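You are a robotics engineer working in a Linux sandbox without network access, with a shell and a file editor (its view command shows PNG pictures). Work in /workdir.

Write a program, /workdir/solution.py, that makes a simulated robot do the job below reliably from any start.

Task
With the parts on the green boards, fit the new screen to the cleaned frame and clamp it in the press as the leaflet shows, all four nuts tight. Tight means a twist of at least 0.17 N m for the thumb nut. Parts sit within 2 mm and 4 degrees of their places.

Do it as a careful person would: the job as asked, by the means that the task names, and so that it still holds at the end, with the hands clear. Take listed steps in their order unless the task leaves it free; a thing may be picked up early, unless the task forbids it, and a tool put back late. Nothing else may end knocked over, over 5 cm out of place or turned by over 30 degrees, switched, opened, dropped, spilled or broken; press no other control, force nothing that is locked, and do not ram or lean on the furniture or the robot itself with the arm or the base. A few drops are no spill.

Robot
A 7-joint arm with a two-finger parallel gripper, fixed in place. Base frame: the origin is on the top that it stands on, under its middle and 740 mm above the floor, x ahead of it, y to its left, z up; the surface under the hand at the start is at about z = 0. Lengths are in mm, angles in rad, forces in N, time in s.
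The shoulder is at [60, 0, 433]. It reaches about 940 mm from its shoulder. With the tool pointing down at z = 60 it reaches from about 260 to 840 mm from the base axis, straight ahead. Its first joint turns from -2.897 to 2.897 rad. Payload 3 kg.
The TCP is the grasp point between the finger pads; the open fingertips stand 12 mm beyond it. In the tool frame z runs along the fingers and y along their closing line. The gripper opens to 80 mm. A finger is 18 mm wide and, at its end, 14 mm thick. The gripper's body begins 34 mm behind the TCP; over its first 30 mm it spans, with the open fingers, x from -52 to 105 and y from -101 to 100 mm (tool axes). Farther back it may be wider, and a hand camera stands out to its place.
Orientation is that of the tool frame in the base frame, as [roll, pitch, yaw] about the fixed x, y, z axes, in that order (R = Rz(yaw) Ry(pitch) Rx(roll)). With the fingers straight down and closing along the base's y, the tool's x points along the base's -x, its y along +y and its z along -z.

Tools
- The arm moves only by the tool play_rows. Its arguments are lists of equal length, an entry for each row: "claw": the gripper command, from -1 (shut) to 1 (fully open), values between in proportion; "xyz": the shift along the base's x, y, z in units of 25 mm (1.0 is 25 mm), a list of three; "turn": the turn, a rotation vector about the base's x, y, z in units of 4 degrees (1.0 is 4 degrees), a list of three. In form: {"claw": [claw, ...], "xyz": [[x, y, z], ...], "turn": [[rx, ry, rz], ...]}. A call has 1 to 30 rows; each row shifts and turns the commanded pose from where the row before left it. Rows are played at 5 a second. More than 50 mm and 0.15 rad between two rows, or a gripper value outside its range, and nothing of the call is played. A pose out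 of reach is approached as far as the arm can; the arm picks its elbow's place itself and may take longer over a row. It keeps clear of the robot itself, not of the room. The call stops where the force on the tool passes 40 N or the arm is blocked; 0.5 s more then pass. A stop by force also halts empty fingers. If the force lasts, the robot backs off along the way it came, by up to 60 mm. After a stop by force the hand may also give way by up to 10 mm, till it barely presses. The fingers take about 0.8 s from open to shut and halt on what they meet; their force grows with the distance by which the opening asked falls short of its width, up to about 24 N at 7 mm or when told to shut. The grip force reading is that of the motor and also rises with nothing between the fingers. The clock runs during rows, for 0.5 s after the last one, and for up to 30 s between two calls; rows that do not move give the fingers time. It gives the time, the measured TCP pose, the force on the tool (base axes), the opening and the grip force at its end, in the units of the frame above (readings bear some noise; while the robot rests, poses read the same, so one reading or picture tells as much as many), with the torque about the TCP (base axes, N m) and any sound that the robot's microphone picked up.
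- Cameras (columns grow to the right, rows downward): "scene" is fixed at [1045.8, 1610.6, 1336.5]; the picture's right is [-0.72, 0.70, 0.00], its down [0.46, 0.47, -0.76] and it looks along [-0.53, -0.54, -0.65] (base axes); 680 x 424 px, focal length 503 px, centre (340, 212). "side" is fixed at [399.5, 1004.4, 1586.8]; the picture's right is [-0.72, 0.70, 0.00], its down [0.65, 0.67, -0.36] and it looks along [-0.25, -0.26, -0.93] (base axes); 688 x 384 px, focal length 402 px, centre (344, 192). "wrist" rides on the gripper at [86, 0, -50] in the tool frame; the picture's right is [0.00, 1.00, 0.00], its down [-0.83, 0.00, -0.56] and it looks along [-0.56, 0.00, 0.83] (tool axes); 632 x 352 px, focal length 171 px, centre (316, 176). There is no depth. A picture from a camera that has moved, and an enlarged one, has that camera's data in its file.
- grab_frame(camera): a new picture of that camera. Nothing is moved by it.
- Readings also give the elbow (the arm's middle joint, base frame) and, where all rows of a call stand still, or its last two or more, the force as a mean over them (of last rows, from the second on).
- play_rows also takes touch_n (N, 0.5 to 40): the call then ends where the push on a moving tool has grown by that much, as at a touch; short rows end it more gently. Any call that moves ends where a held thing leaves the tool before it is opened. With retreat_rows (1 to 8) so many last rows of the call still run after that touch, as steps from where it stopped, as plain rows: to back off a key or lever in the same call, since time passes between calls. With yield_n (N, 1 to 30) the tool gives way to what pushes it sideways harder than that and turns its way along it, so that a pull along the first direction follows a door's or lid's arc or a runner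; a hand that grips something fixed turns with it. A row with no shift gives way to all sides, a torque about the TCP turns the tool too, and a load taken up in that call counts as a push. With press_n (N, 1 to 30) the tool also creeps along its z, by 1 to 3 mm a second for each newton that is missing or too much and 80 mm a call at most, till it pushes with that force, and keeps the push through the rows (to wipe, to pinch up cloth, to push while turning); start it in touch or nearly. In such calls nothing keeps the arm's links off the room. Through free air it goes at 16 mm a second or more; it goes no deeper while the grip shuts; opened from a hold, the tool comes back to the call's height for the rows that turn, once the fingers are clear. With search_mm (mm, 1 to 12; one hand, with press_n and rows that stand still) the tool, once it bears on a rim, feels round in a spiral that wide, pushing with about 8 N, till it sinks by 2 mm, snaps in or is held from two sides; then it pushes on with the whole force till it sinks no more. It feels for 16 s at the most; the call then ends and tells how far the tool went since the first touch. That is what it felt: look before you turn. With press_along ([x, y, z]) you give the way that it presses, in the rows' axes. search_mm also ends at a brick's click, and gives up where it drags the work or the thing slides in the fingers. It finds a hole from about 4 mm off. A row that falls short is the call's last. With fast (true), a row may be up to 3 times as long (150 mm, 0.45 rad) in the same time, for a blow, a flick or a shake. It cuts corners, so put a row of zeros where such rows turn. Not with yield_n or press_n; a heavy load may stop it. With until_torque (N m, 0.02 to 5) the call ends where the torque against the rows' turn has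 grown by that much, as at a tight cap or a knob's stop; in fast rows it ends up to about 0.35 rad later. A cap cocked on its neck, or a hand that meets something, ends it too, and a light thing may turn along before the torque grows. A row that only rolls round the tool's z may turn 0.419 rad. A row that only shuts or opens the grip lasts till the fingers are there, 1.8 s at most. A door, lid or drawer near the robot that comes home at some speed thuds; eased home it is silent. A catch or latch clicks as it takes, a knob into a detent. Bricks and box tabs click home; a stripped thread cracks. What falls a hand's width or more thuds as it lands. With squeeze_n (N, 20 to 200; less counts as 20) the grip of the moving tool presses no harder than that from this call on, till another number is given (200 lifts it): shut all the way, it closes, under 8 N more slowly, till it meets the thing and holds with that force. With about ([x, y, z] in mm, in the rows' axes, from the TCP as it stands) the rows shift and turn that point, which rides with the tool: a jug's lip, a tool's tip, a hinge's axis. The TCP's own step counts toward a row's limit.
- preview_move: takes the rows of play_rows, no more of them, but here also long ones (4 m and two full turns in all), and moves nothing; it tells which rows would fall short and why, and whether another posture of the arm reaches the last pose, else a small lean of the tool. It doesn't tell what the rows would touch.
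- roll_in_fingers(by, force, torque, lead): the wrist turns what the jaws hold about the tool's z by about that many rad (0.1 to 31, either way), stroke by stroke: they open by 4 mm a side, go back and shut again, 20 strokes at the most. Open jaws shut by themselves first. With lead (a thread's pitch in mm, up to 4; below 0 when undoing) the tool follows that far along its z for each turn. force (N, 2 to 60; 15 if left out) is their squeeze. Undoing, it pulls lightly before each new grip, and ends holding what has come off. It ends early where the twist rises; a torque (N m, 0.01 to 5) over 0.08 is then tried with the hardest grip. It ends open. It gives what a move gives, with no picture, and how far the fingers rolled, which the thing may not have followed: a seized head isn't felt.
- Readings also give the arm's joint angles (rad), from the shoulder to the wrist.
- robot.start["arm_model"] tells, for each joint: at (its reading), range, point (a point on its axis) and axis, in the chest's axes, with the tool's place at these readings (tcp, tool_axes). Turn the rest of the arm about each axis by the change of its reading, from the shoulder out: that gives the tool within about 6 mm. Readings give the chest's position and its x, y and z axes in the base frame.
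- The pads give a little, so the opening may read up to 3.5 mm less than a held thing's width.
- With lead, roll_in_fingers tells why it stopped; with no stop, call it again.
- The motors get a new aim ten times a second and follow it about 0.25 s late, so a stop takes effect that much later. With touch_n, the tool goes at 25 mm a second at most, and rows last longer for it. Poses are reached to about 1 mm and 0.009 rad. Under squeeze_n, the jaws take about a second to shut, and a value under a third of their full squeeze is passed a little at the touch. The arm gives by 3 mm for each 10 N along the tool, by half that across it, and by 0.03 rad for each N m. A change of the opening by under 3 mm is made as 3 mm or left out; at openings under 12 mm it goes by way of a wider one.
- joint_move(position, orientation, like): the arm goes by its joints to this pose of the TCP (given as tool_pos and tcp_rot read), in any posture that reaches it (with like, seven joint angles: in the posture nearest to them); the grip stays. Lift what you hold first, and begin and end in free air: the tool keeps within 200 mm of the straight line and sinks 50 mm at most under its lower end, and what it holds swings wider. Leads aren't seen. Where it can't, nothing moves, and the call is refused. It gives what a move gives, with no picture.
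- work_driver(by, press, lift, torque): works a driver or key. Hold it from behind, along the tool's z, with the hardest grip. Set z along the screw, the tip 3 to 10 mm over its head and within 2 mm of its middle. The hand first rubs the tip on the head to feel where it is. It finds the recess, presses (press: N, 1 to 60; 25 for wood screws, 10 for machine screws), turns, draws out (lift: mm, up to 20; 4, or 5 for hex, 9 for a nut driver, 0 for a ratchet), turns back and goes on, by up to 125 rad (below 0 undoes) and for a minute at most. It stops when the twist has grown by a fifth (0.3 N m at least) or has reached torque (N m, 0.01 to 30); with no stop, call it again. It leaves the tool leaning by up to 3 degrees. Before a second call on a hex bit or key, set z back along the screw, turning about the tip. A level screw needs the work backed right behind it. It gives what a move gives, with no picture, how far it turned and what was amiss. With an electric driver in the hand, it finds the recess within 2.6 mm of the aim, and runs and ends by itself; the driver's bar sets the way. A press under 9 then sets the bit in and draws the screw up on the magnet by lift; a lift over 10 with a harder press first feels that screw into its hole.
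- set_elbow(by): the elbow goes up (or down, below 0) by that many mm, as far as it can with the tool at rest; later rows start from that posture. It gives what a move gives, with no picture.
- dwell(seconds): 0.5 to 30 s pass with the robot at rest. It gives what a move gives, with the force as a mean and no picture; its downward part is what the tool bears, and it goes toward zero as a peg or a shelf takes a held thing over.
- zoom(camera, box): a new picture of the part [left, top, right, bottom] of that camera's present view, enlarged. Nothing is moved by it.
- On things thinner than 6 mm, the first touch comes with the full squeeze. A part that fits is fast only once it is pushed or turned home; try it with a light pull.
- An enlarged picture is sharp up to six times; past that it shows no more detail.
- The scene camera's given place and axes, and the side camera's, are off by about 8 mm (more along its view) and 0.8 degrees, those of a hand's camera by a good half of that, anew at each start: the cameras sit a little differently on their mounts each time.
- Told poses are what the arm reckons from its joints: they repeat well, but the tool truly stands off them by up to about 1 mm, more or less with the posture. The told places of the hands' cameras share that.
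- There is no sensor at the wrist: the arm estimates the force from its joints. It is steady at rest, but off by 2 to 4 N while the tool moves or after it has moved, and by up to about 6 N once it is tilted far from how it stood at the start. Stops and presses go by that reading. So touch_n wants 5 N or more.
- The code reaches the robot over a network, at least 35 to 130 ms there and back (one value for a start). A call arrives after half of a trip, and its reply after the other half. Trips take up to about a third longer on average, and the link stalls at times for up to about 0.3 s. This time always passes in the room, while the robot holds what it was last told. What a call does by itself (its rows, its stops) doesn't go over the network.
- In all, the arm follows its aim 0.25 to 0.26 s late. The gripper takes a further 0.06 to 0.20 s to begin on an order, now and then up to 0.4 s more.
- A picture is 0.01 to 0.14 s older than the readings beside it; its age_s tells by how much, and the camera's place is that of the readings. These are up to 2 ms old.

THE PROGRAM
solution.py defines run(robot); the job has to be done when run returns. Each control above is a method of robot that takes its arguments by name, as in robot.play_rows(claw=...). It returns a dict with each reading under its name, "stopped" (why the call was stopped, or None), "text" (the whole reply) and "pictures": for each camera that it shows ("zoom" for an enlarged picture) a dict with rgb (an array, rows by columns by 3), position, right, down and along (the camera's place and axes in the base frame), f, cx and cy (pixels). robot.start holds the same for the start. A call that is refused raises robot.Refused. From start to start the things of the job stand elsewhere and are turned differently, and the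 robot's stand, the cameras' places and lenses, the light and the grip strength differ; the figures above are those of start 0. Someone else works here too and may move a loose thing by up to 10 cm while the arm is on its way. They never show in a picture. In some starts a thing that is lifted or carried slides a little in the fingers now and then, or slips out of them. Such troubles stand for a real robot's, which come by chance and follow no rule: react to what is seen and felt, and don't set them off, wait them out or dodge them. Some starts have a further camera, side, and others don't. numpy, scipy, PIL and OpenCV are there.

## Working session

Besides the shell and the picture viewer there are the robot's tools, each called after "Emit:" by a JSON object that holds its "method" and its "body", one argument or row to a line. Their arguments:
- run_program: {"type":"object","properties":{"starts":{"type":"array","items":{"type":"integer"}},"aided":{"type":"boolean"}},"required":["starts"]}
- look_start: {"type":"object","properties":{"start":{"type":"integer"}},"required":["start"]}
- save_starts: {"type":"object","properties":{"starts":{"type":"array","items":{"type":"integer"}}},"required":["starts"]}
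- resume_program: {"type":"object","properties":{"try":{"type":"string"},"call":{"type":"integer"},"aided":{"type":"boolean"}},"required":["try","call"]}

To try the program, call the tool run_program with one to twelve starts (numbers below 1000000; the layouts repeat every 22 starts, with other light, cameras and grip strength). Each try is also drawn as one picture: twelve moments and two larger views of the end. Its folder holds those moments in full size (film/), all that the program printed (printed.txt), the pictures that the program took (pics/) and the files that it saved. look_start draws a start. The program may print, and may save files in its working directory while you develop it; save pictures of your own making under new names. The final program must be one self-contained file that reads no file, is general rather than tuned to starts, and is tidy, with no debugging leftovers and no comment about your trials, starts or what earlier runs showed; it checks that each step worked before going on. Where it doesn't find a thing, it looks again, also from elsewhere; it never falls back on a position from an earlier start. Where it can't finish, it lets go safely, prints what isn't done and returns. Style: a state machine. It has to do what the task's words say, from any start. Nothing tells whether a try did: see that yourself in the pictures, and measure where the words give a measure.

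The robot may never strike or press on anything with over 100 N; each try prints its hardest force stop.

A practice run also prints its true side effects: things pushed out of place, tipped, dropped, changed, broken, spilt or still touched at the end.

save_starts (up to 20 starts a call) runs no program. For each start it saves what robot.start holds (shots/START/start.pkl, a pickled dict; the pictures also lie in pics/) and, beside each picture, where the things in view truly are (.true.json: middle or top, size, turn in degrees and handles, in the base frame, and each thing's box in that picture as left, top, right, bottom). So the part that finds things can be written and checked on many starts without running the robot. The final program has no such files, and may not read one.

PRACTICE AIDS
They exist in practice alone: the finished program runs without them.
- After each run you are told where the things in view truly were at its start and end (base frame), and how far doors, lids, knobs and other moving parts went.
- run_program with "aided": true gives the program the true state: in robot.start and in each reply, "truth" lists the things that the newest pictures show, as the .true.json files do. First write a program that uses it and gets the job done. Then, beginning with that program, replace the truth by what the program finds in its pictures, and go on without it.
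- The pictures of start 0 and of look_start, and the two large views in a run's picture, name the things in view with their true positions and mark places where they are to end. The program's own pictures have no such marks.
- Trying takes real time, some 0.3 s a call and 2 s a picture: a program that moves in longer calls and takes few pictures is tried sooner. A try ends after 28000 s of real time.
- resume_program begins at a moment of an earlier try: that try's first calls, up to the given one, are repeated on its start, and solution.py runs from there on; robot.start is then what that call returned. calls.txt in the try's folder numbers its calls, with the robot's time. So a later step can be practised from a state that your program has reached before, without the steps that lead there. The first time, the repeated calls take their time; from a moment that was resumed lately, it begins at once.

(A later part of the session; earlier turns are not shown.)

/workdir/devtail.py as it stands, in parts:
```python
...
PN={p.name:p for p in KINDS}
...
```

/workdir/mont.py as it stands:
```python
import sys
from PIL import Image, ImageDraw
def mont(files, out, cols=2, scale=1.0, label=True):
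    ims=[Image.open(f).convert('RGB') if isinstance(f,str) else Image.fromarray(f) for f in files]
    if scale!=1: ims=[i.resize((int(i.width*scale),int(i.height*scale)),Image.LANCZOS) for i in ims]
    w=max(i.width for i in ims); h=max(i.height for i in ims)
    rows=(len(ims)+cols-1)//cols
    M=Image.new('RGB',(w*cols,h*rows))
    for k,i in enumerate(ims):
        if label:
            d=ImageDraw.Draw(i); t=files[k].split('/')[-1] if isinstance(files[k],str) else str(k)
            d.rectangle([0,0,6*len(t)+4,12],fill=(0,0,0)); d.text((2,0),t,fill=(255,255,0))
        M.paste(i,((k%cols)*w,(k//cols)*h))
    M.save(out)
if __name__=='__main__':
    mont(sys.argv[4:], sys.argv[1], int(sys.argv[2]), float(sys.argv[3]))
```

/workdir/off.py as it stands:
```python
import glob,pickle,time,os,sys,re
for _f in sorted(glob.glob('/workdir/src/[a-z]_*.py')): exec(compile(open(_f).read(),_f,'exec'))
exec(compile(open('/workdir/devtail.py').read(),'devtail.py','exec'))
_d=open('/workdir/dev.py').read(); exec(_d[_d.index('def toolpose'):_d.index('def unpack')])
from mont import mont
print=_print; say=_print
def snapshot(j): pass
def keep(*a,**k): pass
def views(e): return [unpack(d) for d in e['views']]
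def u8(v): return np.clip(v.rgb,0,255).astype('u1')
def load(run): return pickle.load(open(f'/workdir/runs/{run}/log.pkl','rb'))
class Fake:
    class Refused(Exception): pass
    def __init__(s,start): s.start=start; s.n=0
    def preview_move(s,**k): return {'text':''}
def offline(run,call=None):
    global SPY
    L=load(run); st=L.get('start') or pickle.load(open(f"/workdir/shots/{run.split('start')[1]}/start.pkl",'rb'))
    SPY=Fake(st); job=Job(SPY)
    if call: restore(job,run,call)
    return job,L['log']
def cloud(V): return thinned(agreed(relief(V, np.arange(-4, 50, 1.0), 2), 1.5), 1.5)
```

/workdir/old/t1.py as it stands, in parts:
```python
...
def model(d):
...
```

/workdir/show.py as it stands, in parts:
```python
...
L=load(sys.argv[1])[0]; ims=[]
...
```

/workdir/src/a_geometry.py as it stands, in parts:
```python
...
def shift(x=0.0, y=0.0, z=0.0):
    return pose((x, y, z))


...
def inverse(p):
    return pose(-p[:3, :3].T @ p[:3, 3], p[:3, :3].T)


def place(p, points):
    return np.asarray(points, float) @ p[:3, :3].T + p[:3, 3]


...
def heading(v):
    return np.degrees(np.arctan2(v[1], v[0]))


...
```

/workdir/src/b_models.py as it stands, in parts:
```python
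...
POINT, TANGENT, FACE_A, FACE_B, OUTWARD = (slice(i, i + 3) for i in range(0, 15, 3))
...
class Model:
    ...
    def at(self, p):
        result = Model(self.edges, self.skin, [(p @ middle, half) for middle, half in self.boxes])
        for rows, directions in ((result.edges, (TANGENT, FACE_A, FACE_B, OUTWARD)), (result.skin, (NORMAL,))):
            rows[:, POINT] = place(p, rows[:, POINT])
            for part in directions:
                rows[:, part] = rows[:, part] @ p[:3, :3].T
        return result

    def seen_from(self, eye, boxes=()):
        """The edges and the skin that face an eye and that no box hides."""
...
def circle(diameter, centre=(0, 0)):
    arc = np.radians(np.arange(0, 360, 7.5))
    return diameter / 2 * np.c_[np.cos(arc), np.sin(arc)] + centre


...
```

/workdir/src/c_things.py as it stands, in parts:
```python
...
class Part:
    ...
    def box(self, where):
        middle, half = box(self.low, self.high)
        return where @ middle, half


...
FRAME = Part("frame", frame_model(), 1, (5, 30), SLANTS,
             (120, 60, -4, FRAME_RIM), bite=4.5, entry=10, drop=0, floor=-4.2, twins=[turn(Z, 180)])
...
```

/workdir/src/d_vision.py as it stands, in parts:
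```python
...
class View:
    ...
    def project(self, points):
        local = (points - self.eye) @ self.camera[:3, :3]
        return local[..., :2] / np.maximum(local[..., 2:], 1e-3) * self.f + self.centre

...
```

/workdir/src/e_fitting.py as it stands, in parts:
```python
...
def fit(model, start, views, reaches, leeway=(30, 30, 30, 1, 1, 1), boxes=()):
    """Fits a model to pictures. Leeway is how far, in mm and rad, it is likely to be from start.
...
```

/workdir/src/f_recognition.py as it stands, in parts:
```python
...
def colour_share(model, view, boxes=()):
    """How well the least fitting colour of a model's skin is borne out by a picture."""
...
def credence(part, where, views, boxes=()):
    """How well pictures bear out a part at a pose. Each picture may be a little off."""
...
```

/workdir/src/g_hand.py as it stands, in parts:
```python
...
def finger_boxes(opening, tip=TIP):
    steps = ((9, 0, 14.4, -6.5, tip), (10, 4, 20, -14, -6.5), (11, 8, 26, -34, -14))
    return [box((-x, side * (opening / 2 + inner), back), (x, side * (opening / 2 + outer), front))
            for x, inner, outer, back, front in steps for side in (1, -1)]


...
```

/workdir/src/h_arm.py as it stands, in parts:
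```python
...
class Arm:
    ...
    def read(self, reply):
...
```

View /workdir/v/a.png

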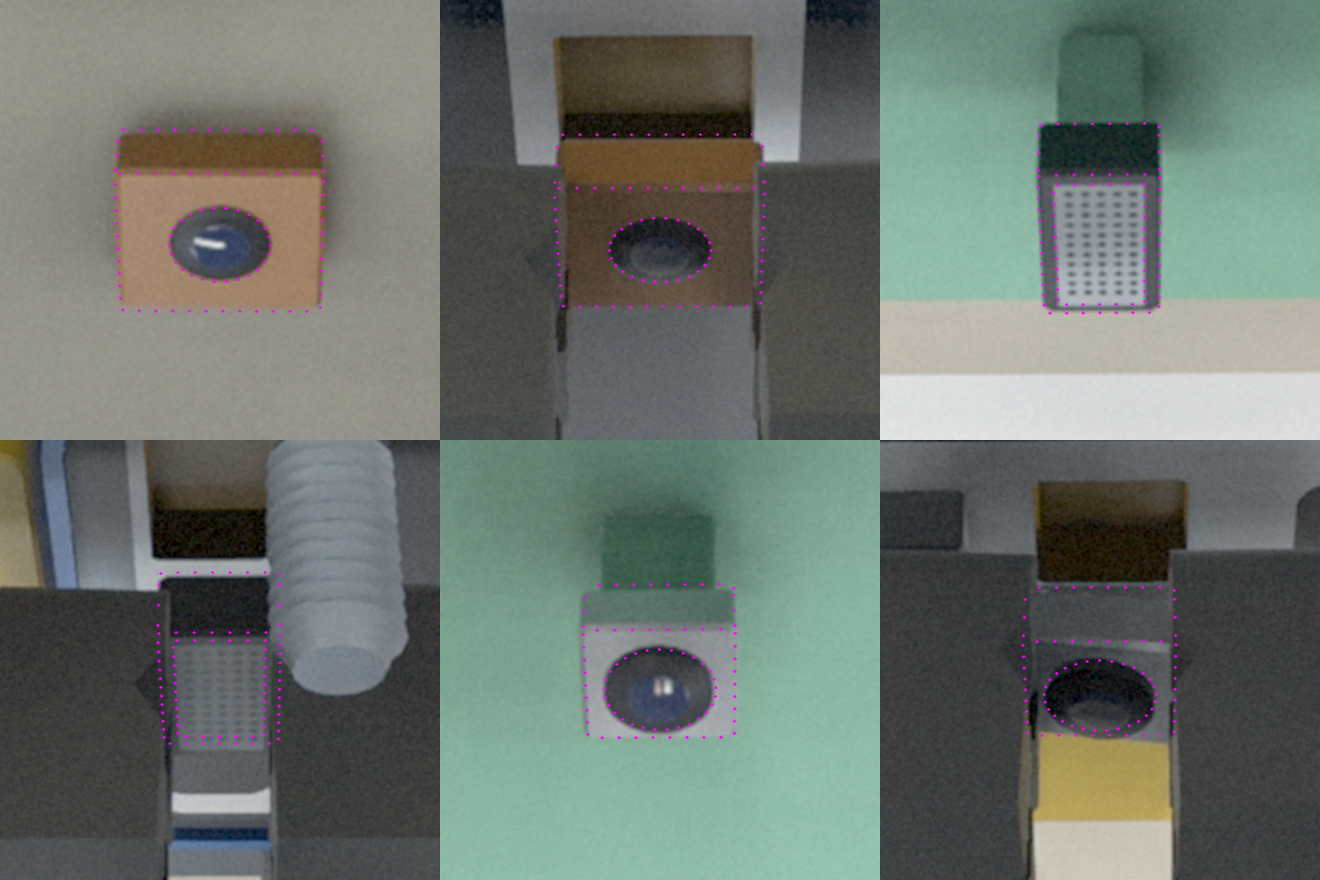

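```bash
cd /workdir && cat > t.py <<'EOF'
exec(open('off.py').read())
ims=[]
for run,idx in (('026_start5',(18,22,39)),('026_start2',None)):
    D=load(run); L=D['log']
    fr=[w for n,w in D['snaps'][-1]['fitted'] if n=='frame'][0]
    if idx is None: idx=[i for i,e in enumerate(L) if e['tag']=='hand fingerprint reader']
    for i in idx:
        e=L[i]; v=views(e)[0]; part=PN[e['tag'].split(' ',1)[1]]
        boxes=[(v.tool@m,h) for m,h in finger_boxes(e['opening'],9.2)]+[part.box(e['where'])]
        for dz in (0,-0.9):
            w,s=fit(FRAME.model,shift(z=dz)@fr,[v],(2,1.5,1,0.8,0.6,0.4),(3,3,0.02,0.001,0.001,0.003),boxes)
            print(run,i,part.name,dz,place(inverse(fr),w[:3,3]),'%.2f'%s,len(FRAME.model.at(w).seen_from(v.eye,boxes)[0]), 'toolx',heading((inverse(fr)@v.tool)[:3,0]))
        im=np.clip(255*(v.rgb/255)**0.6,0,255).astype('u1').copy()
        for u in v.project(FRAME.model.at(w).seen_from(v.eye,boxes)[0][:,POINT]): cv2.circle(im,tuple(int(x) for x in u*16),30,(255,0,255),-1,cv2.LINE_AA,4)
        ims.append(im)
mont(ims,'v/a.png',2,1,label=False)
EOF
python3 t.py
```

```text
026_start5 18 fingerprint reader 0 [-0.5  0.3 -0.0] 0.50 309 toolx 179.69870873539756
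026_start5 18 fingerprint reader -0.9 [ 0.3  0.3 -0.9] 0.61 303 toolx 179.69870873539756
026_start5 22 earpiece 0 [ 0.8 -0.6 -0.0] 0.63 451 toolx -90.00314275198471
026_start5 22 earpiece -0.9 [ 0.5  0.6 -0.9] 0.59 451 toolx -90.00314275198471
026_start5 39 selfie camera 0 [-0.5  0.4 -0.0] 0.64 474 toolx 179.8705960739368
026_start5 39 selfie camera -0.9 [ 0.5  0.4 -0.9] 0.56 473 toolx 179.8705960739368
026_start2 18 fingerprint reader 0 [ 1.1 -1.4 -0.0] 0.54 476 toolx -90.06095612702677
026_start2 18 fingerprint reader -0.9 [ 1.0 -0.1 -0.9] 0.79 474 toolx -90.06095612702677
```

View /workdir/v/a.png

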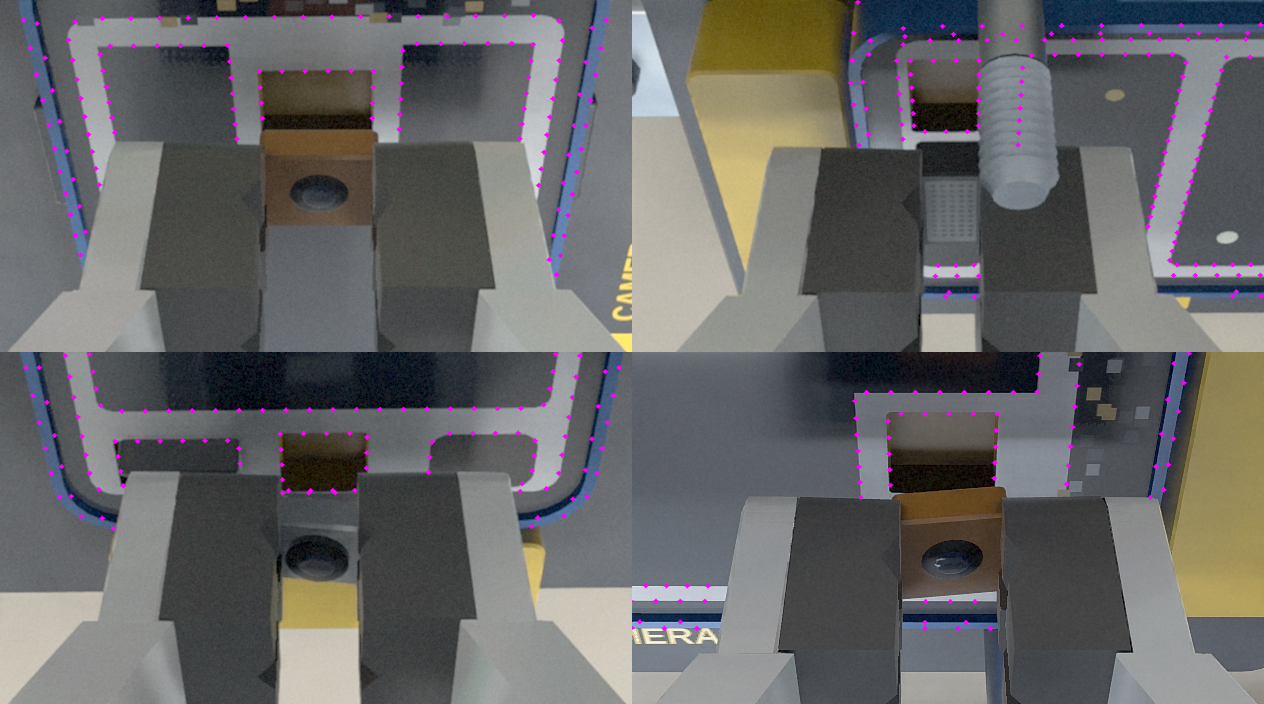

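```bash
cd /workdir && cat truthtab.py | head -30; python3 truthtab.py | cut -c1-330 | head -24
```

```text
import pickle,json,glob,numpy as np
def truth(i):
    T={}
    fs=glob.glob(f'runs/00[59]_start{i}/log.pkl')
    for f in fs:
        for t in pickle.load(open(f,'rb'))['truth']: T[(t['name'],tuple(t['centre']))]=t
    for f in glob.glob(f'shots/{i}/pics/*.true.json'):
        j=json.load(open(f)); j=j['things'] if isinstance(j,dict) else j
        for t in j: T[(t['name'],tuple(t['centre']))]=t
    return list(T.values())
if __name__=='__main__':
  ALL={}
  for i in range(20):
    T=truth(i); ALL[i]=T
    pad=[t for t in T if 'pad' in t['name']][0]; yaw=round(pad['yaw']/45)*45
    f=np.array([np.cos(np.radians(yaw)),np.sin(np.radians(yaw)),0]); u=np.array([-f[1],f[0],0])
    c=np.array(pad['centre'])*[1,1,0]-f*88+u*180
    s=f'{i} h{yaw+90} c({c[0]:.0f},{c[1]:.0f}):'
    for t in sorted(T,key=lambda t:t['name']):
        d=np.array(t['centre'])-c; n=t['name'].split()[-1][:3]
        if n in('pad','ear','cam'): continue
        s+=f" {n}({d@u:.0f},{-d@f:.0f}"+(f",z{d[2]:.0f}" if n in('sto','rea') or d[2]>9 and n in('nut','sle') else '')+(f",T{t['tilt']}" if t['tilt']>1 else '')+')'
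    print(s)
  pickle.dump(ALL,open('truth_all.pkl','wb'))
0 h45 c(600,185): fra(244,130) sto(-43,117,z9) sto(-280,-70,z13,T90) pla(270,-16) scr(237,53) sle(15,117) sle(-94,-106) sle(-115,58) sle(-46,-67) nut(32,-137) nut(101,-142) nut(72,157) nut(-118,112,z12,T90)
1 h45 c(628,294): fra(187,191) sto(20,221,z9) sto(-284,-34,z14) rea(-287,-80,z7) pla(135,7) scr(198,114) sle(-242,-186) sle(-131,212) sle(-13,178) sle(-150,114,z13) nut(-7,98) nut(-38,-118) nut(-299,202) nut(-239,-281)
2 h90 c(292,400): fra(280,77) sto(29,-82,z9) sto(-273,-20,z14) rea(-378,-39,z7) pla(328,-55) scr(276,-1) sle(-90,93) sle(-321,85,z13) sle(-38,-111) sle(-84,-126) nut(141,-113) nut(-274,-229) nut(-34,110)
3 h90 c(294,505): pla(-398,-46) gla(-420,-121) fra(218,183) sto(-297,-108,z14) sto(-303,-21,z14) rea(-222,31,z7) boa(-390,24) lea(20,-285) boa(242,86) pla(290,33) scr(237,107) sle(112,-153) sle(37,-104) nut(-42,-117) nut(28,154) nut(-241,-261) nut(-99,-85) boa(-232,-16)
4 h45 c(494,150): gla(-420,-121) fra(294,109) sto(-24,-116,z9) sto(-261,-125,z14) rea(-116,-58,z2) lea(29,-277) boa(270,12) pla(350,-49,T9) scr(276,33,T9) sle(-8,129) sle(-109,87) sle(-171,75,z13) nut(99,-117) nut(-131,15,z10,T43) nut(-100,-123) nut(-140,200) boa(-232,-17)
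5 h45 c(494,150): fra(282,92) sto(-89,94,z9) sto(-248,-115,z14,T3) lea(20,-285) boa(261,-5) pla(265,-36) scr(265,16) sle(-266,4,z13) sle(-238,-50,z13) sle(-70,-84) sle(5,-133) nut(-103,293) nut(-325,89,z13) nut(-29,178) nut(-116,186) boa(-232,-17)
6 h45 c(600,256): fra(246,166) sto(-283,-183,z9) sto(-46,-115,z9) rea(-189,159,z2) lea(20,-285) boa(250,66) pla(258,38) scr(249,88) sle(-49,187) sle(-336,112,T90) sle(-119,114) sle(-120,-123) nut(37,116) nut(-82,114) nut(-230,215) nut(-133,202) boa(-232,-17)
7 h45 c(565,291): fra(253,114) sto(-116,-47,z8,T90) sto(-271,-257,z9) lea(24,-270) boa(246,15) pla(154,-24,T2) scr(249,36) sle(-232,-76,z13) sle(-278,42,z13) sle(-343,64,T90) nut(105,149) nut(-41,-139) nut(-58,163) nut(-223,172) boa(-232,-16)
8 h90 c(294,505): pla(-420,-14) fra(234,71) sto(-85,82,z9) sto(-257,-23,z14) rea(-409,-89,z7) boa(-414,56) lea(20,-285) boa(231,-28) pla(275,-87) scr(232,-6) sle(105,25,T90) nut(29,78) nut(22,-100) nut(-55,-108) boa(-232,-16)
9 h45 c(530,185): fra(234,176) sto(-274,3,z14) sto(-5,-131,z9) rea(-81,-46,z14) pla(227,44) scr(234,99) sle(-336,-131,T90) sle(-165,222) sle(-242,-236) sle(63,145) nut(63,-128) nut(-96,91) nut(-36,78) nut(-203,61,z13) boa(-232,-16)
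10 h90 c(244,555): fra(228,67) sto(-256,-240,z9) sto(-174,201,z9) boa(-390,24) lea(20,-285) boa(227,-33) pla(158,-59,T2) scr(227,-11,T2) sle(-22,231) sle(-60,87) sle(-108,153) sle(-41,-96) nut(-240,-131,z13) nut(49,-139) nut(-243,-34,z13) nut(-295,-32,z13) boa(-232,-16)
11 h45 c(565,220): gla(-434,-117) fra(177,180) sto(3,-84,z9) sto(-268,-212,z9) rea(-390,-29,z11,T54) lea(20,-284) boa(203,84) pla(300,23,T6) scr(197,105) sle(-53,-90) sle(-109,143) sle(-34,-152) nut(-80,235) nut(-63,107) nut(-82,295) nut(-87,-139)
12 h45 c(565,291): fra(263,95) sto(-157,23,z14) sto(-220,-224,z9) rea(-242,-55,z7) lea(43,-277) boa(248,-4) pla(269,-38) scr(251,18) sle(-8,119) sle(-86,-134) sle(-102,117) sle(-246,259) nut(-34,214) nut(55,102) nut(-41,-121) nut(-301,13,z13) boa(-232,-16)
13 h90 c(294,605): pla(-398,-46) gla(-420,-121) fra(169,184) sto(-247,42,z14) sto(-23,79,z9) rea(31,101,z2) boa(-390,24) lea(9,-275) boa(218,96) pla(202,77,T2) scr(207,116,T2) sle(-15,-114) sle(-319,-192) sle(-324,29,z13) sle(-201,60,z13) nut(-244,-264) nut(-139,119,z13) nut(-34,194) nut(-275,163) boa(-232,-16)
14 h45 c(553,299): fra(239,190) sto(-53,65,z9) sto(-308,-38,z14) rea(-275,222,z2) pla(292,47) scr(249,112) sle(-116,261) sle(-191,69,z13) sle(-213,258) sle(92,-81) nut(-240,-35,z13) nut(-286,-126,z13) nut(-86,166) nut(81,-134) boa(-229,-14)
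15 h45 c(565,150): fra(282,94) spe(-378,99) sto(-250,-86,z16) sto(-81,-128,z9) rea(-280,-70,z7) lea(-1,-280) boa(268,-5) pla(31,104,T5) scr(272,17) sle(-294,170) sle(-167,193) sle(-300,17,z13) sle(69,-91) nut(-285,-153,z13) nut(-264,84,z13) nut(33,-140) nut(-99,203) boa(-232,-16)
16 h90 c(305,504): pla(-406,-17) gla(-419,-94) fra(287,166) sto(-92,-67,z8,T90) sto(-158,54,z14) rea(-376,-57,z7) boa(-407,54) lea(21,-274) boa(265,69) pla(-15,118,T6) scr(270,90) sle(-85,-119) sle(53,-128) sle(-196,59,z13) sle(-156,124,z13) nut(-277,-150,z13) nut(-36,-60) nut(-105,267) nut(-151,173) boa(-234,-17)
17 h90 c(303,501): pla(-394,-37) fra(231,173) spe(-374,108) sto(-251,44,z14) sto(-292,-142,z14) rea(59,-58,z2) boa(-386,33) lea(24,-276) boa(251,75) pla(302,12) scr(247,97) sle(23,166) sle(-137,222) sle(-11,-99) sle(94,-125) nut(-204,177) nut(-60,159) nut(39,-120) nut(-55,-97) boa(-232,-15)
18 h45 c(545,228): fra(207,90) sto(-300,15,z14) sto(-273,83,z14) rea(-181,128,z5,T37) lea(53,-286) boa(246,-2) pla(319,12,T8) scr(238,19,T8) sle(60,68) sle(67,134) sle(-63,68) sle(-89,-94) nut(-58,111) nut(-2,-142) nut(-147,22,z13) nut(-110,211) boa(-229,-14)
19 h-45 c(220,-565): pla(-398,-46) fra(273,102) spe(-377,99) sto(-239,202,z9) sto(-179,51,z14) rea(-345,167,z2) lea(69,-272) boa(270,2) pla(273,-31) scr(271,24) sle(121,157) sle(-68,90) sle(-35,84) sle(-144,67,z13) nut(-225,-226) nut(-82,311) nut(-42,-90) nut(-106,19) boa(-232,-15)
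```

```bash
cd /workdir && grep -hE "^ *[0-9]+ L[0-9]+ +(pre|hand) " runs/02[3-6]*/said.txt | wc -l; cat > t.py <<'EOF'
exec(open('off.py').read())
L=load('026_start5')['log']; ims=[]
for i,e in enumerate(L):
    if e['tag'].split()[0] in('pre','hand') and e['tag'].split()[-1] in ('stop','sleeve','nut','pad','plate') and len(ims)<16 and sum(f['tag']==e['tag'] for f in L[:i])<2:
        v=views(e)[0]; part=PN[e['tag'].split(' ',1)[1]]; w=e['where']
        boxes=[(v.tool@m,h) for m,h in finger_boxes(e.get('opening',part.body[1]+8),9.2)]
        im=u8(v).copy()
        for u in v.project(part.model.at(w).seen_from(v.eye,boxes)[0][:,POINT]): cv2.circle(im,tuple(int(x) for x in u*16),24,(255,0,255),-1,cv2.LINE_AA,4)
        cv2.putText(im,'%d %s c%.2f col%.2f'%(i,e['tag'],credence(part,w,[v],boxes),colour_share(part.model.at(w),v,boxes)),(5,25),0,.8,(255,255,0),2)
        ims.append(cv2.resize(im,None,fx=.62,fy=.62,interpolation=cv2.INTER_AREA))
mont(ims,'v/a.png',4,1,label=False)
EOF
python3 t.py
```

```text
102
```

View /workdir/v/a.png

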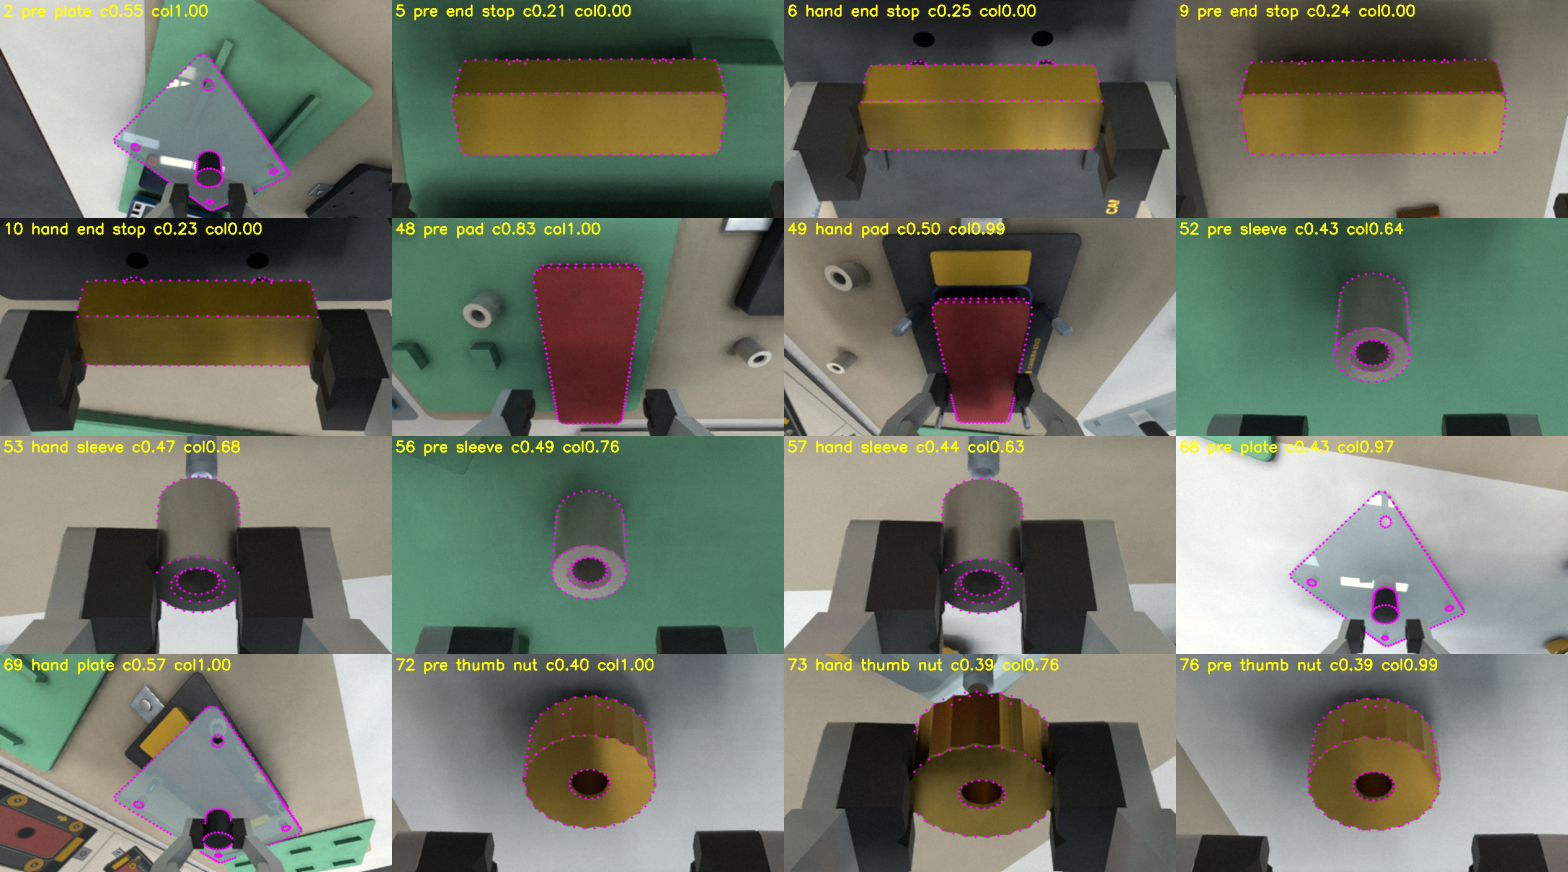

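```bash
cd /workdir && for r in runs/025_start12 runs/026*; do echo $r; awk '/STEP/{p=$5" "$6} / hand /{print p, $0}' $r/said.txt | sed 's/ L[0-9]* *hand//' | cut -c1-150; done; grep -h "roll" runs/026_start5/said.txt | cut -c1-420 | head -4
```

```text
runs/025_start12
end stop  126 [-0.1 -0.0 -0.2 -0.1  0.0  0.0] belief 0.69 loose [-0.1 -0.2  0.1] T[-0.5,,0.6,-0.2] t1 y0
runs/026_start17
end stop  128 [ 0.1 -0.1  0.1 -0.0 -0.2  0.1] belief 0.22 loose [ 0.2 -0.0  0.0] T[-0.0,-0.3,-1.0] t0 y0
end stop  174 [ 0.0 -0.1  0.1  0.0 -0.1 -0.1] belief 0.71 loose [-0.0  0.1 -0.1] T[,0.2,-0.5,-0.9] t0 y0
frame   211 [ 0.1 -0.0 -0.4  0.1  0.2  0.1] belief 0.75 loose [ 0.2 -0.5  0.2] T[,0.4,-0.1,-1.0] t0 y-179
runs/026_start2
end stop  121 [ 0.1  0.0  0.1 -0.0 -0.1 -0.1] belief 0.74 loose [ 0.4 -0.2  0.1] T[0.8,0.2,0.8] t0 y0
end stop  162 [ 0.2  0.0  0.3  0.0  0.2 -0.0] belief 0.58 loose [-0.5  0.8 -0.1] T[-0.4,,0.1,-0.6] t0 y0
frame   208 [0.3 0.0 0.4 0.2 0.4 0.0] belief 0.83 loose [0.3 0.4 0.4] T[,0.4,,0.9,-0.5] t0 y179
fingerprint reader  254 [-0.5  0.1 -0.7  0.1  0.1 -0.0] belief 0.28 loose [-0.8 -0.6  0.3] T[0.5,0.9,1.0] t5 y0
runs/026_start5
end stop  127 [-0.2 -0.0 -0.2  0.0 -1.4  0.0] belief 0.25 loose [-0.0 -0.4 -1.6] T[,0.2,-0.4,,0.0] t1 y0
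end stop  167 [ 0.0 -0.0  0.1 -0.1 -1.0  0.1] belief 0.23 loose [-0.4  0.4 -1.3] T[-0.1,-0.2,-0.5] t1 y0
frame   204 [ 0.3  0.0 -0.5 -0.1  0.1  0.4] belief 0.65 loose [ 0.5 -0.7  0.2] T[,0.4,,0.2,-0.8] t0 y-179
fingerprint reader  254 [ 0.2 -0.0  0.2 -0.0  0.5  0.0] belief 0.50 loose [-0.4  0.6  1.4] T[-0.0,,0.1,-0.5] t0 y0
earpiece   297 [-0.5 -0.1 -0.6 -0.0  0.6  0.0] belief 0.16 loose [-0.9 -0.9 -2.1] T[,0.0,-0.1,,1.1] t2 y0
selfie camera  493 [-0.3 -0.2 -0.4 -0.0 -0.2  0.0] belief 0.16 loose [ 0.1 -0.9 -2.5] T[,0.1,-0.4,,1.6] t6 y0
screen   552 [-0.2 -0.0 -0.2 -0.2  0.4 -0.1] belief 0.69 loose [-0.2 -0.2  0.4] T[-0.2,,0.0,-0.9] t0 y-179
pad   596 [ 0.2  0.5  0.3 -0.1 -0.6  0.0] belief 0.50 loose [-0.4  1.3 -1.3] T[-0.5,-0.5,,0.6] t0 y0
sleeve   643 [ 0.0  0.0  0.0 -0.1  0.5  0.0] belief 0.47 loose [-0.5  0.5  0.9] T[,0.0,-0.9,,0.2] t0 y0
sleeve   679 [-0.1 -0.0 -0.1 -0.1  0.2 -0.0] belief 0.44 loose [-0.8  0.3  0.4] T[,0.0,-0.3,-0.5] t0 y0
sleeve   724 [ 0.1 -0.1  0.2  0.1  0.1  0.0] belief 0.39 loose [-0.6  0.7  0.4] T[-0.3,-0.3,-1.3] t1 y0
sleeve   762 [-0.0 -0.0 -0.0 -0.1  0.4  0.0] belief 0.42 loose [-0.5  0.3  0.7] T[-0.1,-0.7,-0.4] t0 y0
plate   811 [-0.2  0.1 -0.3  0.2 -0.2 -0.0] belief 0.57 loose [-0.1 -0.4 -0.2] T[,1.1,-0.0,,0.6] t0 y0
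thumb nut  853 [-0.2 -0.0 -0.3 -0.0 -0.4 -0.0] belief 0.39 loose [-0.5 -0.1 -0.9] T[-0.1,,0.3,-0.2] t1 y0
thumb nut  899 [ 0.0  0.0  0.0 -0.1 -0.1 -0.0] belief 0.35 loose [-0.0  0.0 -0.1] T[,0.3,,0.4,-1.1] t0 y0
thumb nut  966 [-0.2  0.0 -0.2 -0.0  0.2 -0.0] belief 0.43 loose [-0.1 -0.2  0.4] T[,0.4,-0.2,-0.6] t0 y0
thumb nut 1012 [ 0.0 -0.0  0.0  0.0 -0.4  0.0] belief 0.35 loose [-0.1  0.1 -0.7] T[-0.5,-0.9,,0.2] t0 y0
 868 L74    roll [-0.4 -0.2 12.9] 35.8 ['chest position: [-0.0, 0.1, 432.9]', 'chest axes: [[1.0, 0.0, 0.0], [0.0, 1.0, 0.0], [0.0, 0.0, 1.0]]', 'fingers rolled: 19.199', 'strokes: 7']
 869 L74    roll [ 0.4  1.3 10.6] 35.8 ['chest position: [-0.0, 0.1, 432.9]', 'chest axes: [[1.0, 0.0, 0.0], [0.0, 1.0, 0.0], [0.0, 0.0, 1.0]]', 'fingers rolled: 15.708', 'strokes: 6']
 870 L74    STOP roll_in_fingers the twist at the wrist rose to the torque asked for
 870 L74    roll [-0.6 -0.4 10.3] 35.8 ['chest axes: [[1.0, 0.0, 0.0], [0.0, 1.0, 0.0], [0.0, 0.0, 1.0]]', 'fingers rolled: 2.601', 'strokes: 3', 'stopped: the twist at the wrist rose to the torque asked for']
```

```bash
cd /workdir && python3 - <<'EOF'
import pickle
C=pickle.load(open('/workdir/runs/026_start5/log.pkl','rb'))['calls']
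for c in C:
    if c[1]=='roll_in_fingers': print(c[0],' | '.join(l for l in c[4].split('\n') if not l.startswith(('chest','elbow','tcp_rot','joint a','finger_f')))[:330])
EOF
W=150 ./S 026_start5 832 935; grep -l until_torque runs/*/solution.py
```

```text
868 t: 1258.1 | tool_pos: [502.7, 214.4, 56.8] | ft_force: [-0.3, 1.9, 0.6] | mean force: [-0.28, 1.97, 0.57] | ft_torque: [-0.18, -0.05, -0.04] | opening: 35.8 | fingers rolled: 19.199 | strokes: 7
869 t: 1317.6 | tool_pos: [502.3, 216.0, 54.5] | ft_force: [0.7, 0.8, 0.3] | mean force: [0.98, 0.75, 0.36] | ft_torque: [-0.22, -0.03, -0.11] | opening: 35.8 | fingers rolled: 15.708 | strokes: 6
870 t: 1342.1 | tool_pos: [502.8, 214.1, 54.2] | ft_force: [0.1, 1.1, 0.7] | mean force: [-0.02, 1.02, 0.72] | ft_torque: [-0.23, -0.12, -0.02] | opening: 35.8 | fingers rolled: 2.601 | strokes: 3 | stopped: the twist at the wrist rose to the torque asked for
903 t: 1438.7 | tool_pos: [487.7, 83.4, 57.3] | ft_force: [0.1, 1.2, 1.5] | mean force: [0.08, 1.29, 1.4] | ft_torque: [-0.13, -0.04, -0.08] | opening: 35.8 | fingers rolled: 19.373 | strokes: 7
904 t: 1516.8 | tool_pos: [487.3, 82.9, 53.9] | ft_force: [-0.1, 0.0, 0.1] | mean force: [-0.21, -0.11, -0.01] | ft_torque: [-0.14, -0.07, -0.05] | opening: 36.0 | fingers rolled: 18.256 | strokes: 8 | stopped: the twist at the wrist rose to the torque asked for
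980 t: 1709.5 | tool_pos: [429.1, 141.0, 56.6] | ft_force: [0.5, 0.6, 0.5] | mean force: [0.62, 0.92, 0.72] | ft_torque: [0.05, 0.1, -0.07] | opening: 37.8 | fingers rolled: 17.628 | strokes: 7
981 t: 1769.5 | tool_pos: [429.2, 140.8, 53.3] | ft_force: [0.3, 0.1, 1.5] | mean force: [0.39, 0.41, 1.53] | ft_torque: [-0.06, -0.03, -0.13] | opening: 35.8 | fingers rolled: 15.533 | strokes: 6
982 t: 1804.3 | tool_pos: [428.9, 141.3, 52.4] | ft_force: [-0.4, -0.2, 0.5] | mean force: [-0.38, -0.06, 0.53] | ft_torque: [0.03, -0.14, -0.14] | opening: 36.0 | fingers rolled: 5.253 | strokes: 4 | stopped: the twist at the wrist rose to the torque asked for
1016 t: 1910.1 | tool_pos: [560.4, 156.6, 58.4] | ft_force: [-0.2, 0.8, 0.9] | mean force: [-0.19, 0.78, 0.91] | ft_torque: [-0.11, -0.16, -0.09] | opening: 35.8 | fingers rolled: 17.453 | strokes: 7
1017 t: 1969.6 | tool_pos: [560.4, 156.5, 55.9] | ft_force: [-0.2, 0.9, 0.8] | mean force: [-0.27, 0.8, 0.75] | ft_torque: [-0.13, -0.11, -0.12] | opening: 35.8 | fingers rolled: 15.708 | strokes: 6
1018 t: 2004.7 | tool_pos: [560.4, 156.6, 54.5] | ft_force: [0.4, -0.3, 0.3] | mean force: [0.58, -0.35, 0.27] | ft_torque: [-0.05, 0.0, -0.05] | opening: 36.2 | fingers rolled: 5.079 | strokes: 4 | stopped: the twist at the wrist rose to the torque asked for
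 832 L70  check plate [ 0.1  0.2 -0.5  0.1  0.1  0.1] belief 0.58 T[-0.0,,0.2,-0.4] t0 y0
 832 L71  STEP 13 thumb nut 
 832 L71  leads thumb nut [1.29, 1.28, 1.27, 1.26, 1.25, 1.25, 1.24]
 839 L71  examine thumb nut [281.0 200.0   7.0] -> [280.8 199.5   8.2] tilt 0 belief 0.57 T[,0.2,-0.5,-0.2] t0 y0
 839 L72  plan thumb nut cost 0.0 w 24.5 gap 4 [-0.0 -0.0 10.5] lean 0 0
 844 L72    pre [-0.3 -0.2  0.1] belief 0.40 T[,0.2,-0.5,-0.2] t0 y0
 847 L73    at [0.2 0.2 0.3] [0.7 0.2 0.7]
 848 L73    shut 22.4 [0.7 0.3 0.7]
 853 L73    hand [-0.2 -0.0 -0.3 -0.0 -0.4 -0.0] belief 0.39 loose [-0.5 -0.1 -0.9] T[-0.1,,0.3,-0.2] t1 y0
 865 L74    above [ 0.2 -0.5 10.3 -0.0 -0.0 -0.1] least 7.0
 867 L74    down False [-0.4 -0.2  6.6  0.3  0.1  0.3] [-1.4 -3.0  0.4]
 868 L74    roll [-0.4 -0.2 12.9] 35.8 ['chest position: [-0.0, 0.1, 432.9]', 'chest axes: [[1.0, 0.0, 0.0], [0.0, 1.0, 0.0], [0.0, 0.0, 1.0]]', 'fing
 869 L74    roll [ 0.4  1.3 10.6] 35.8 ['chest position: [-0.0, 0.1, 432.9]', 'chest axes: [[1.0, 0.0, 0.0], [0.0, 1.0, 0.0], [0.0, 0.0, 1.0]]', 'fing
 870 L74    STOP roll_in_fingers the twist at the wrist rose to the torque asked for
 870 L74    roll [-0.6 -0.4 10.3] 35.8 ['chest axes: [[1.0, 0.0, 0.0], [0.0, 1.0, 0.0], [0.0, 0.0, 1.0]]', 'fingers rolled: 2.601', 'strokes: 3', 'sto
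 879 L74  check thumb nut [-0.4  0.2 -0.1 -0.6 -0.3  0.7] belief 0.47 T[,0.1,-0.8,-0.9] t0 y0
 879 L75  STEP 14 thumb nut 
 879 L75  leads thumb nut [1.28, 1.27, 1.26, 1.25, 1.24, 1.19, 1.08]
 886 L75  examine thumb nut [348.2 254.8   8.2] -> [347.3 255.2   8.0] tilt 0 belief 0.59 T[,0.7,-0.2,-0.0] t0 y0
 886 L76  plan thumb nut cost 0.0 w 24.5 gap 4 [-0.0 -0.0 10.5] lean 0 0
 891 L76    pre [ 0.2  0.1 -0.1] belief 0.39 T[,0.7,-0.2,-0.0] t0 y0
 893 L77    at [ 0.1 -0.0  0.2] [ 0.4  1.7 -0.5]
 894 L77    shut 22.4 [ 0.4  1.6 -0.2]
 899 L77    hand [ 0.0  0.0  0.0 -0.1 -0.1 -0.0] belief 0.35 loose [-0.0  0.0 -0.1] T[,0.3,,0.4,-1.1] t0 y0
 901 L78    above [-0.2 -0.1 10.6 -0.3 -0.5  0.0] least 7.0
 902 L78    down True [-0.1 -0.1  6.3  0.1  0.1  0.0] [0.8 2.1 1.8]
 903 L78    roll [ 0.8  0.0 13.4] 35.8 ['chest position: [-0.0, 0.1, 432.9]', 'chest axes: [[1.0, 0.0, 0.0], [0.0, 1.0, 0.0], [0.0, 0.0, 1.0]]', 'fing
 904 L78    STOP roll_in_fingers the twist at the wrist rose to the torque asked for
 904 L78    roll [ 0.1 -0.1 10.0] 36.0 ['chest axes: [[1.0, 0.0, 0.0], [0.0, 1.0, 0.0], [0.0, 0.0, 1.0]]', 'fingers rolled: 18.256', 'strokes: 8', 'st
 913 L78  check thumb nut [ 0.1  0.1  0.0 -1.0  1.3 -0.7] belief 0.38 T[-0.2,,0.1,-0.9] t0 y0
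 913 L79  STEP 15 thumb nut 
 913 L79  leads thumb nut [1.27, 1.26, 1.25, 1.19, 1.08, 1.08, 1.03]
 923 L79  examine thumb nut [200.3 -17.4  14.1] -> [201.5 -17.7  13.6] tilt 0 belief 0.52 T[-0.5,,0.7,-0.6] t0 y0
 923 L80  plan thumb nut cost 5.2 w 24.5 gap 4 [ 7.4 -1.8  8.6] lean 26 26
 924 L80    spot [ 45.5 191.3 -12.4] tilt 0
 929 L80    pre [1.6 0.4 0.0] belief 0.25 T[-0.5,,0.7,-0.6] t0 y0
 933 L81    at [ 0.1 -0.3  0.1] [1.4 1.4 0.2]
 934 L81    shut 23.8 [2.4 2.1 0.3]
runs/023_start12/solution.py
runs/023_start17/solution.py
runs/023_start2/solution.py
runs/023_start5/solution.py
runs/024_start2/solution.py
runs/024_start5/solution.py
runs/025_start12/solution.py
runs/025_start17/solution.py
runs/025_start2/solution.py
runs/025_start5/solution.py
runs/026_start17/solution.py
runs/026_start2/solution.py
runs/026_start5/solution.py
runs/027_start5/solution.py
```

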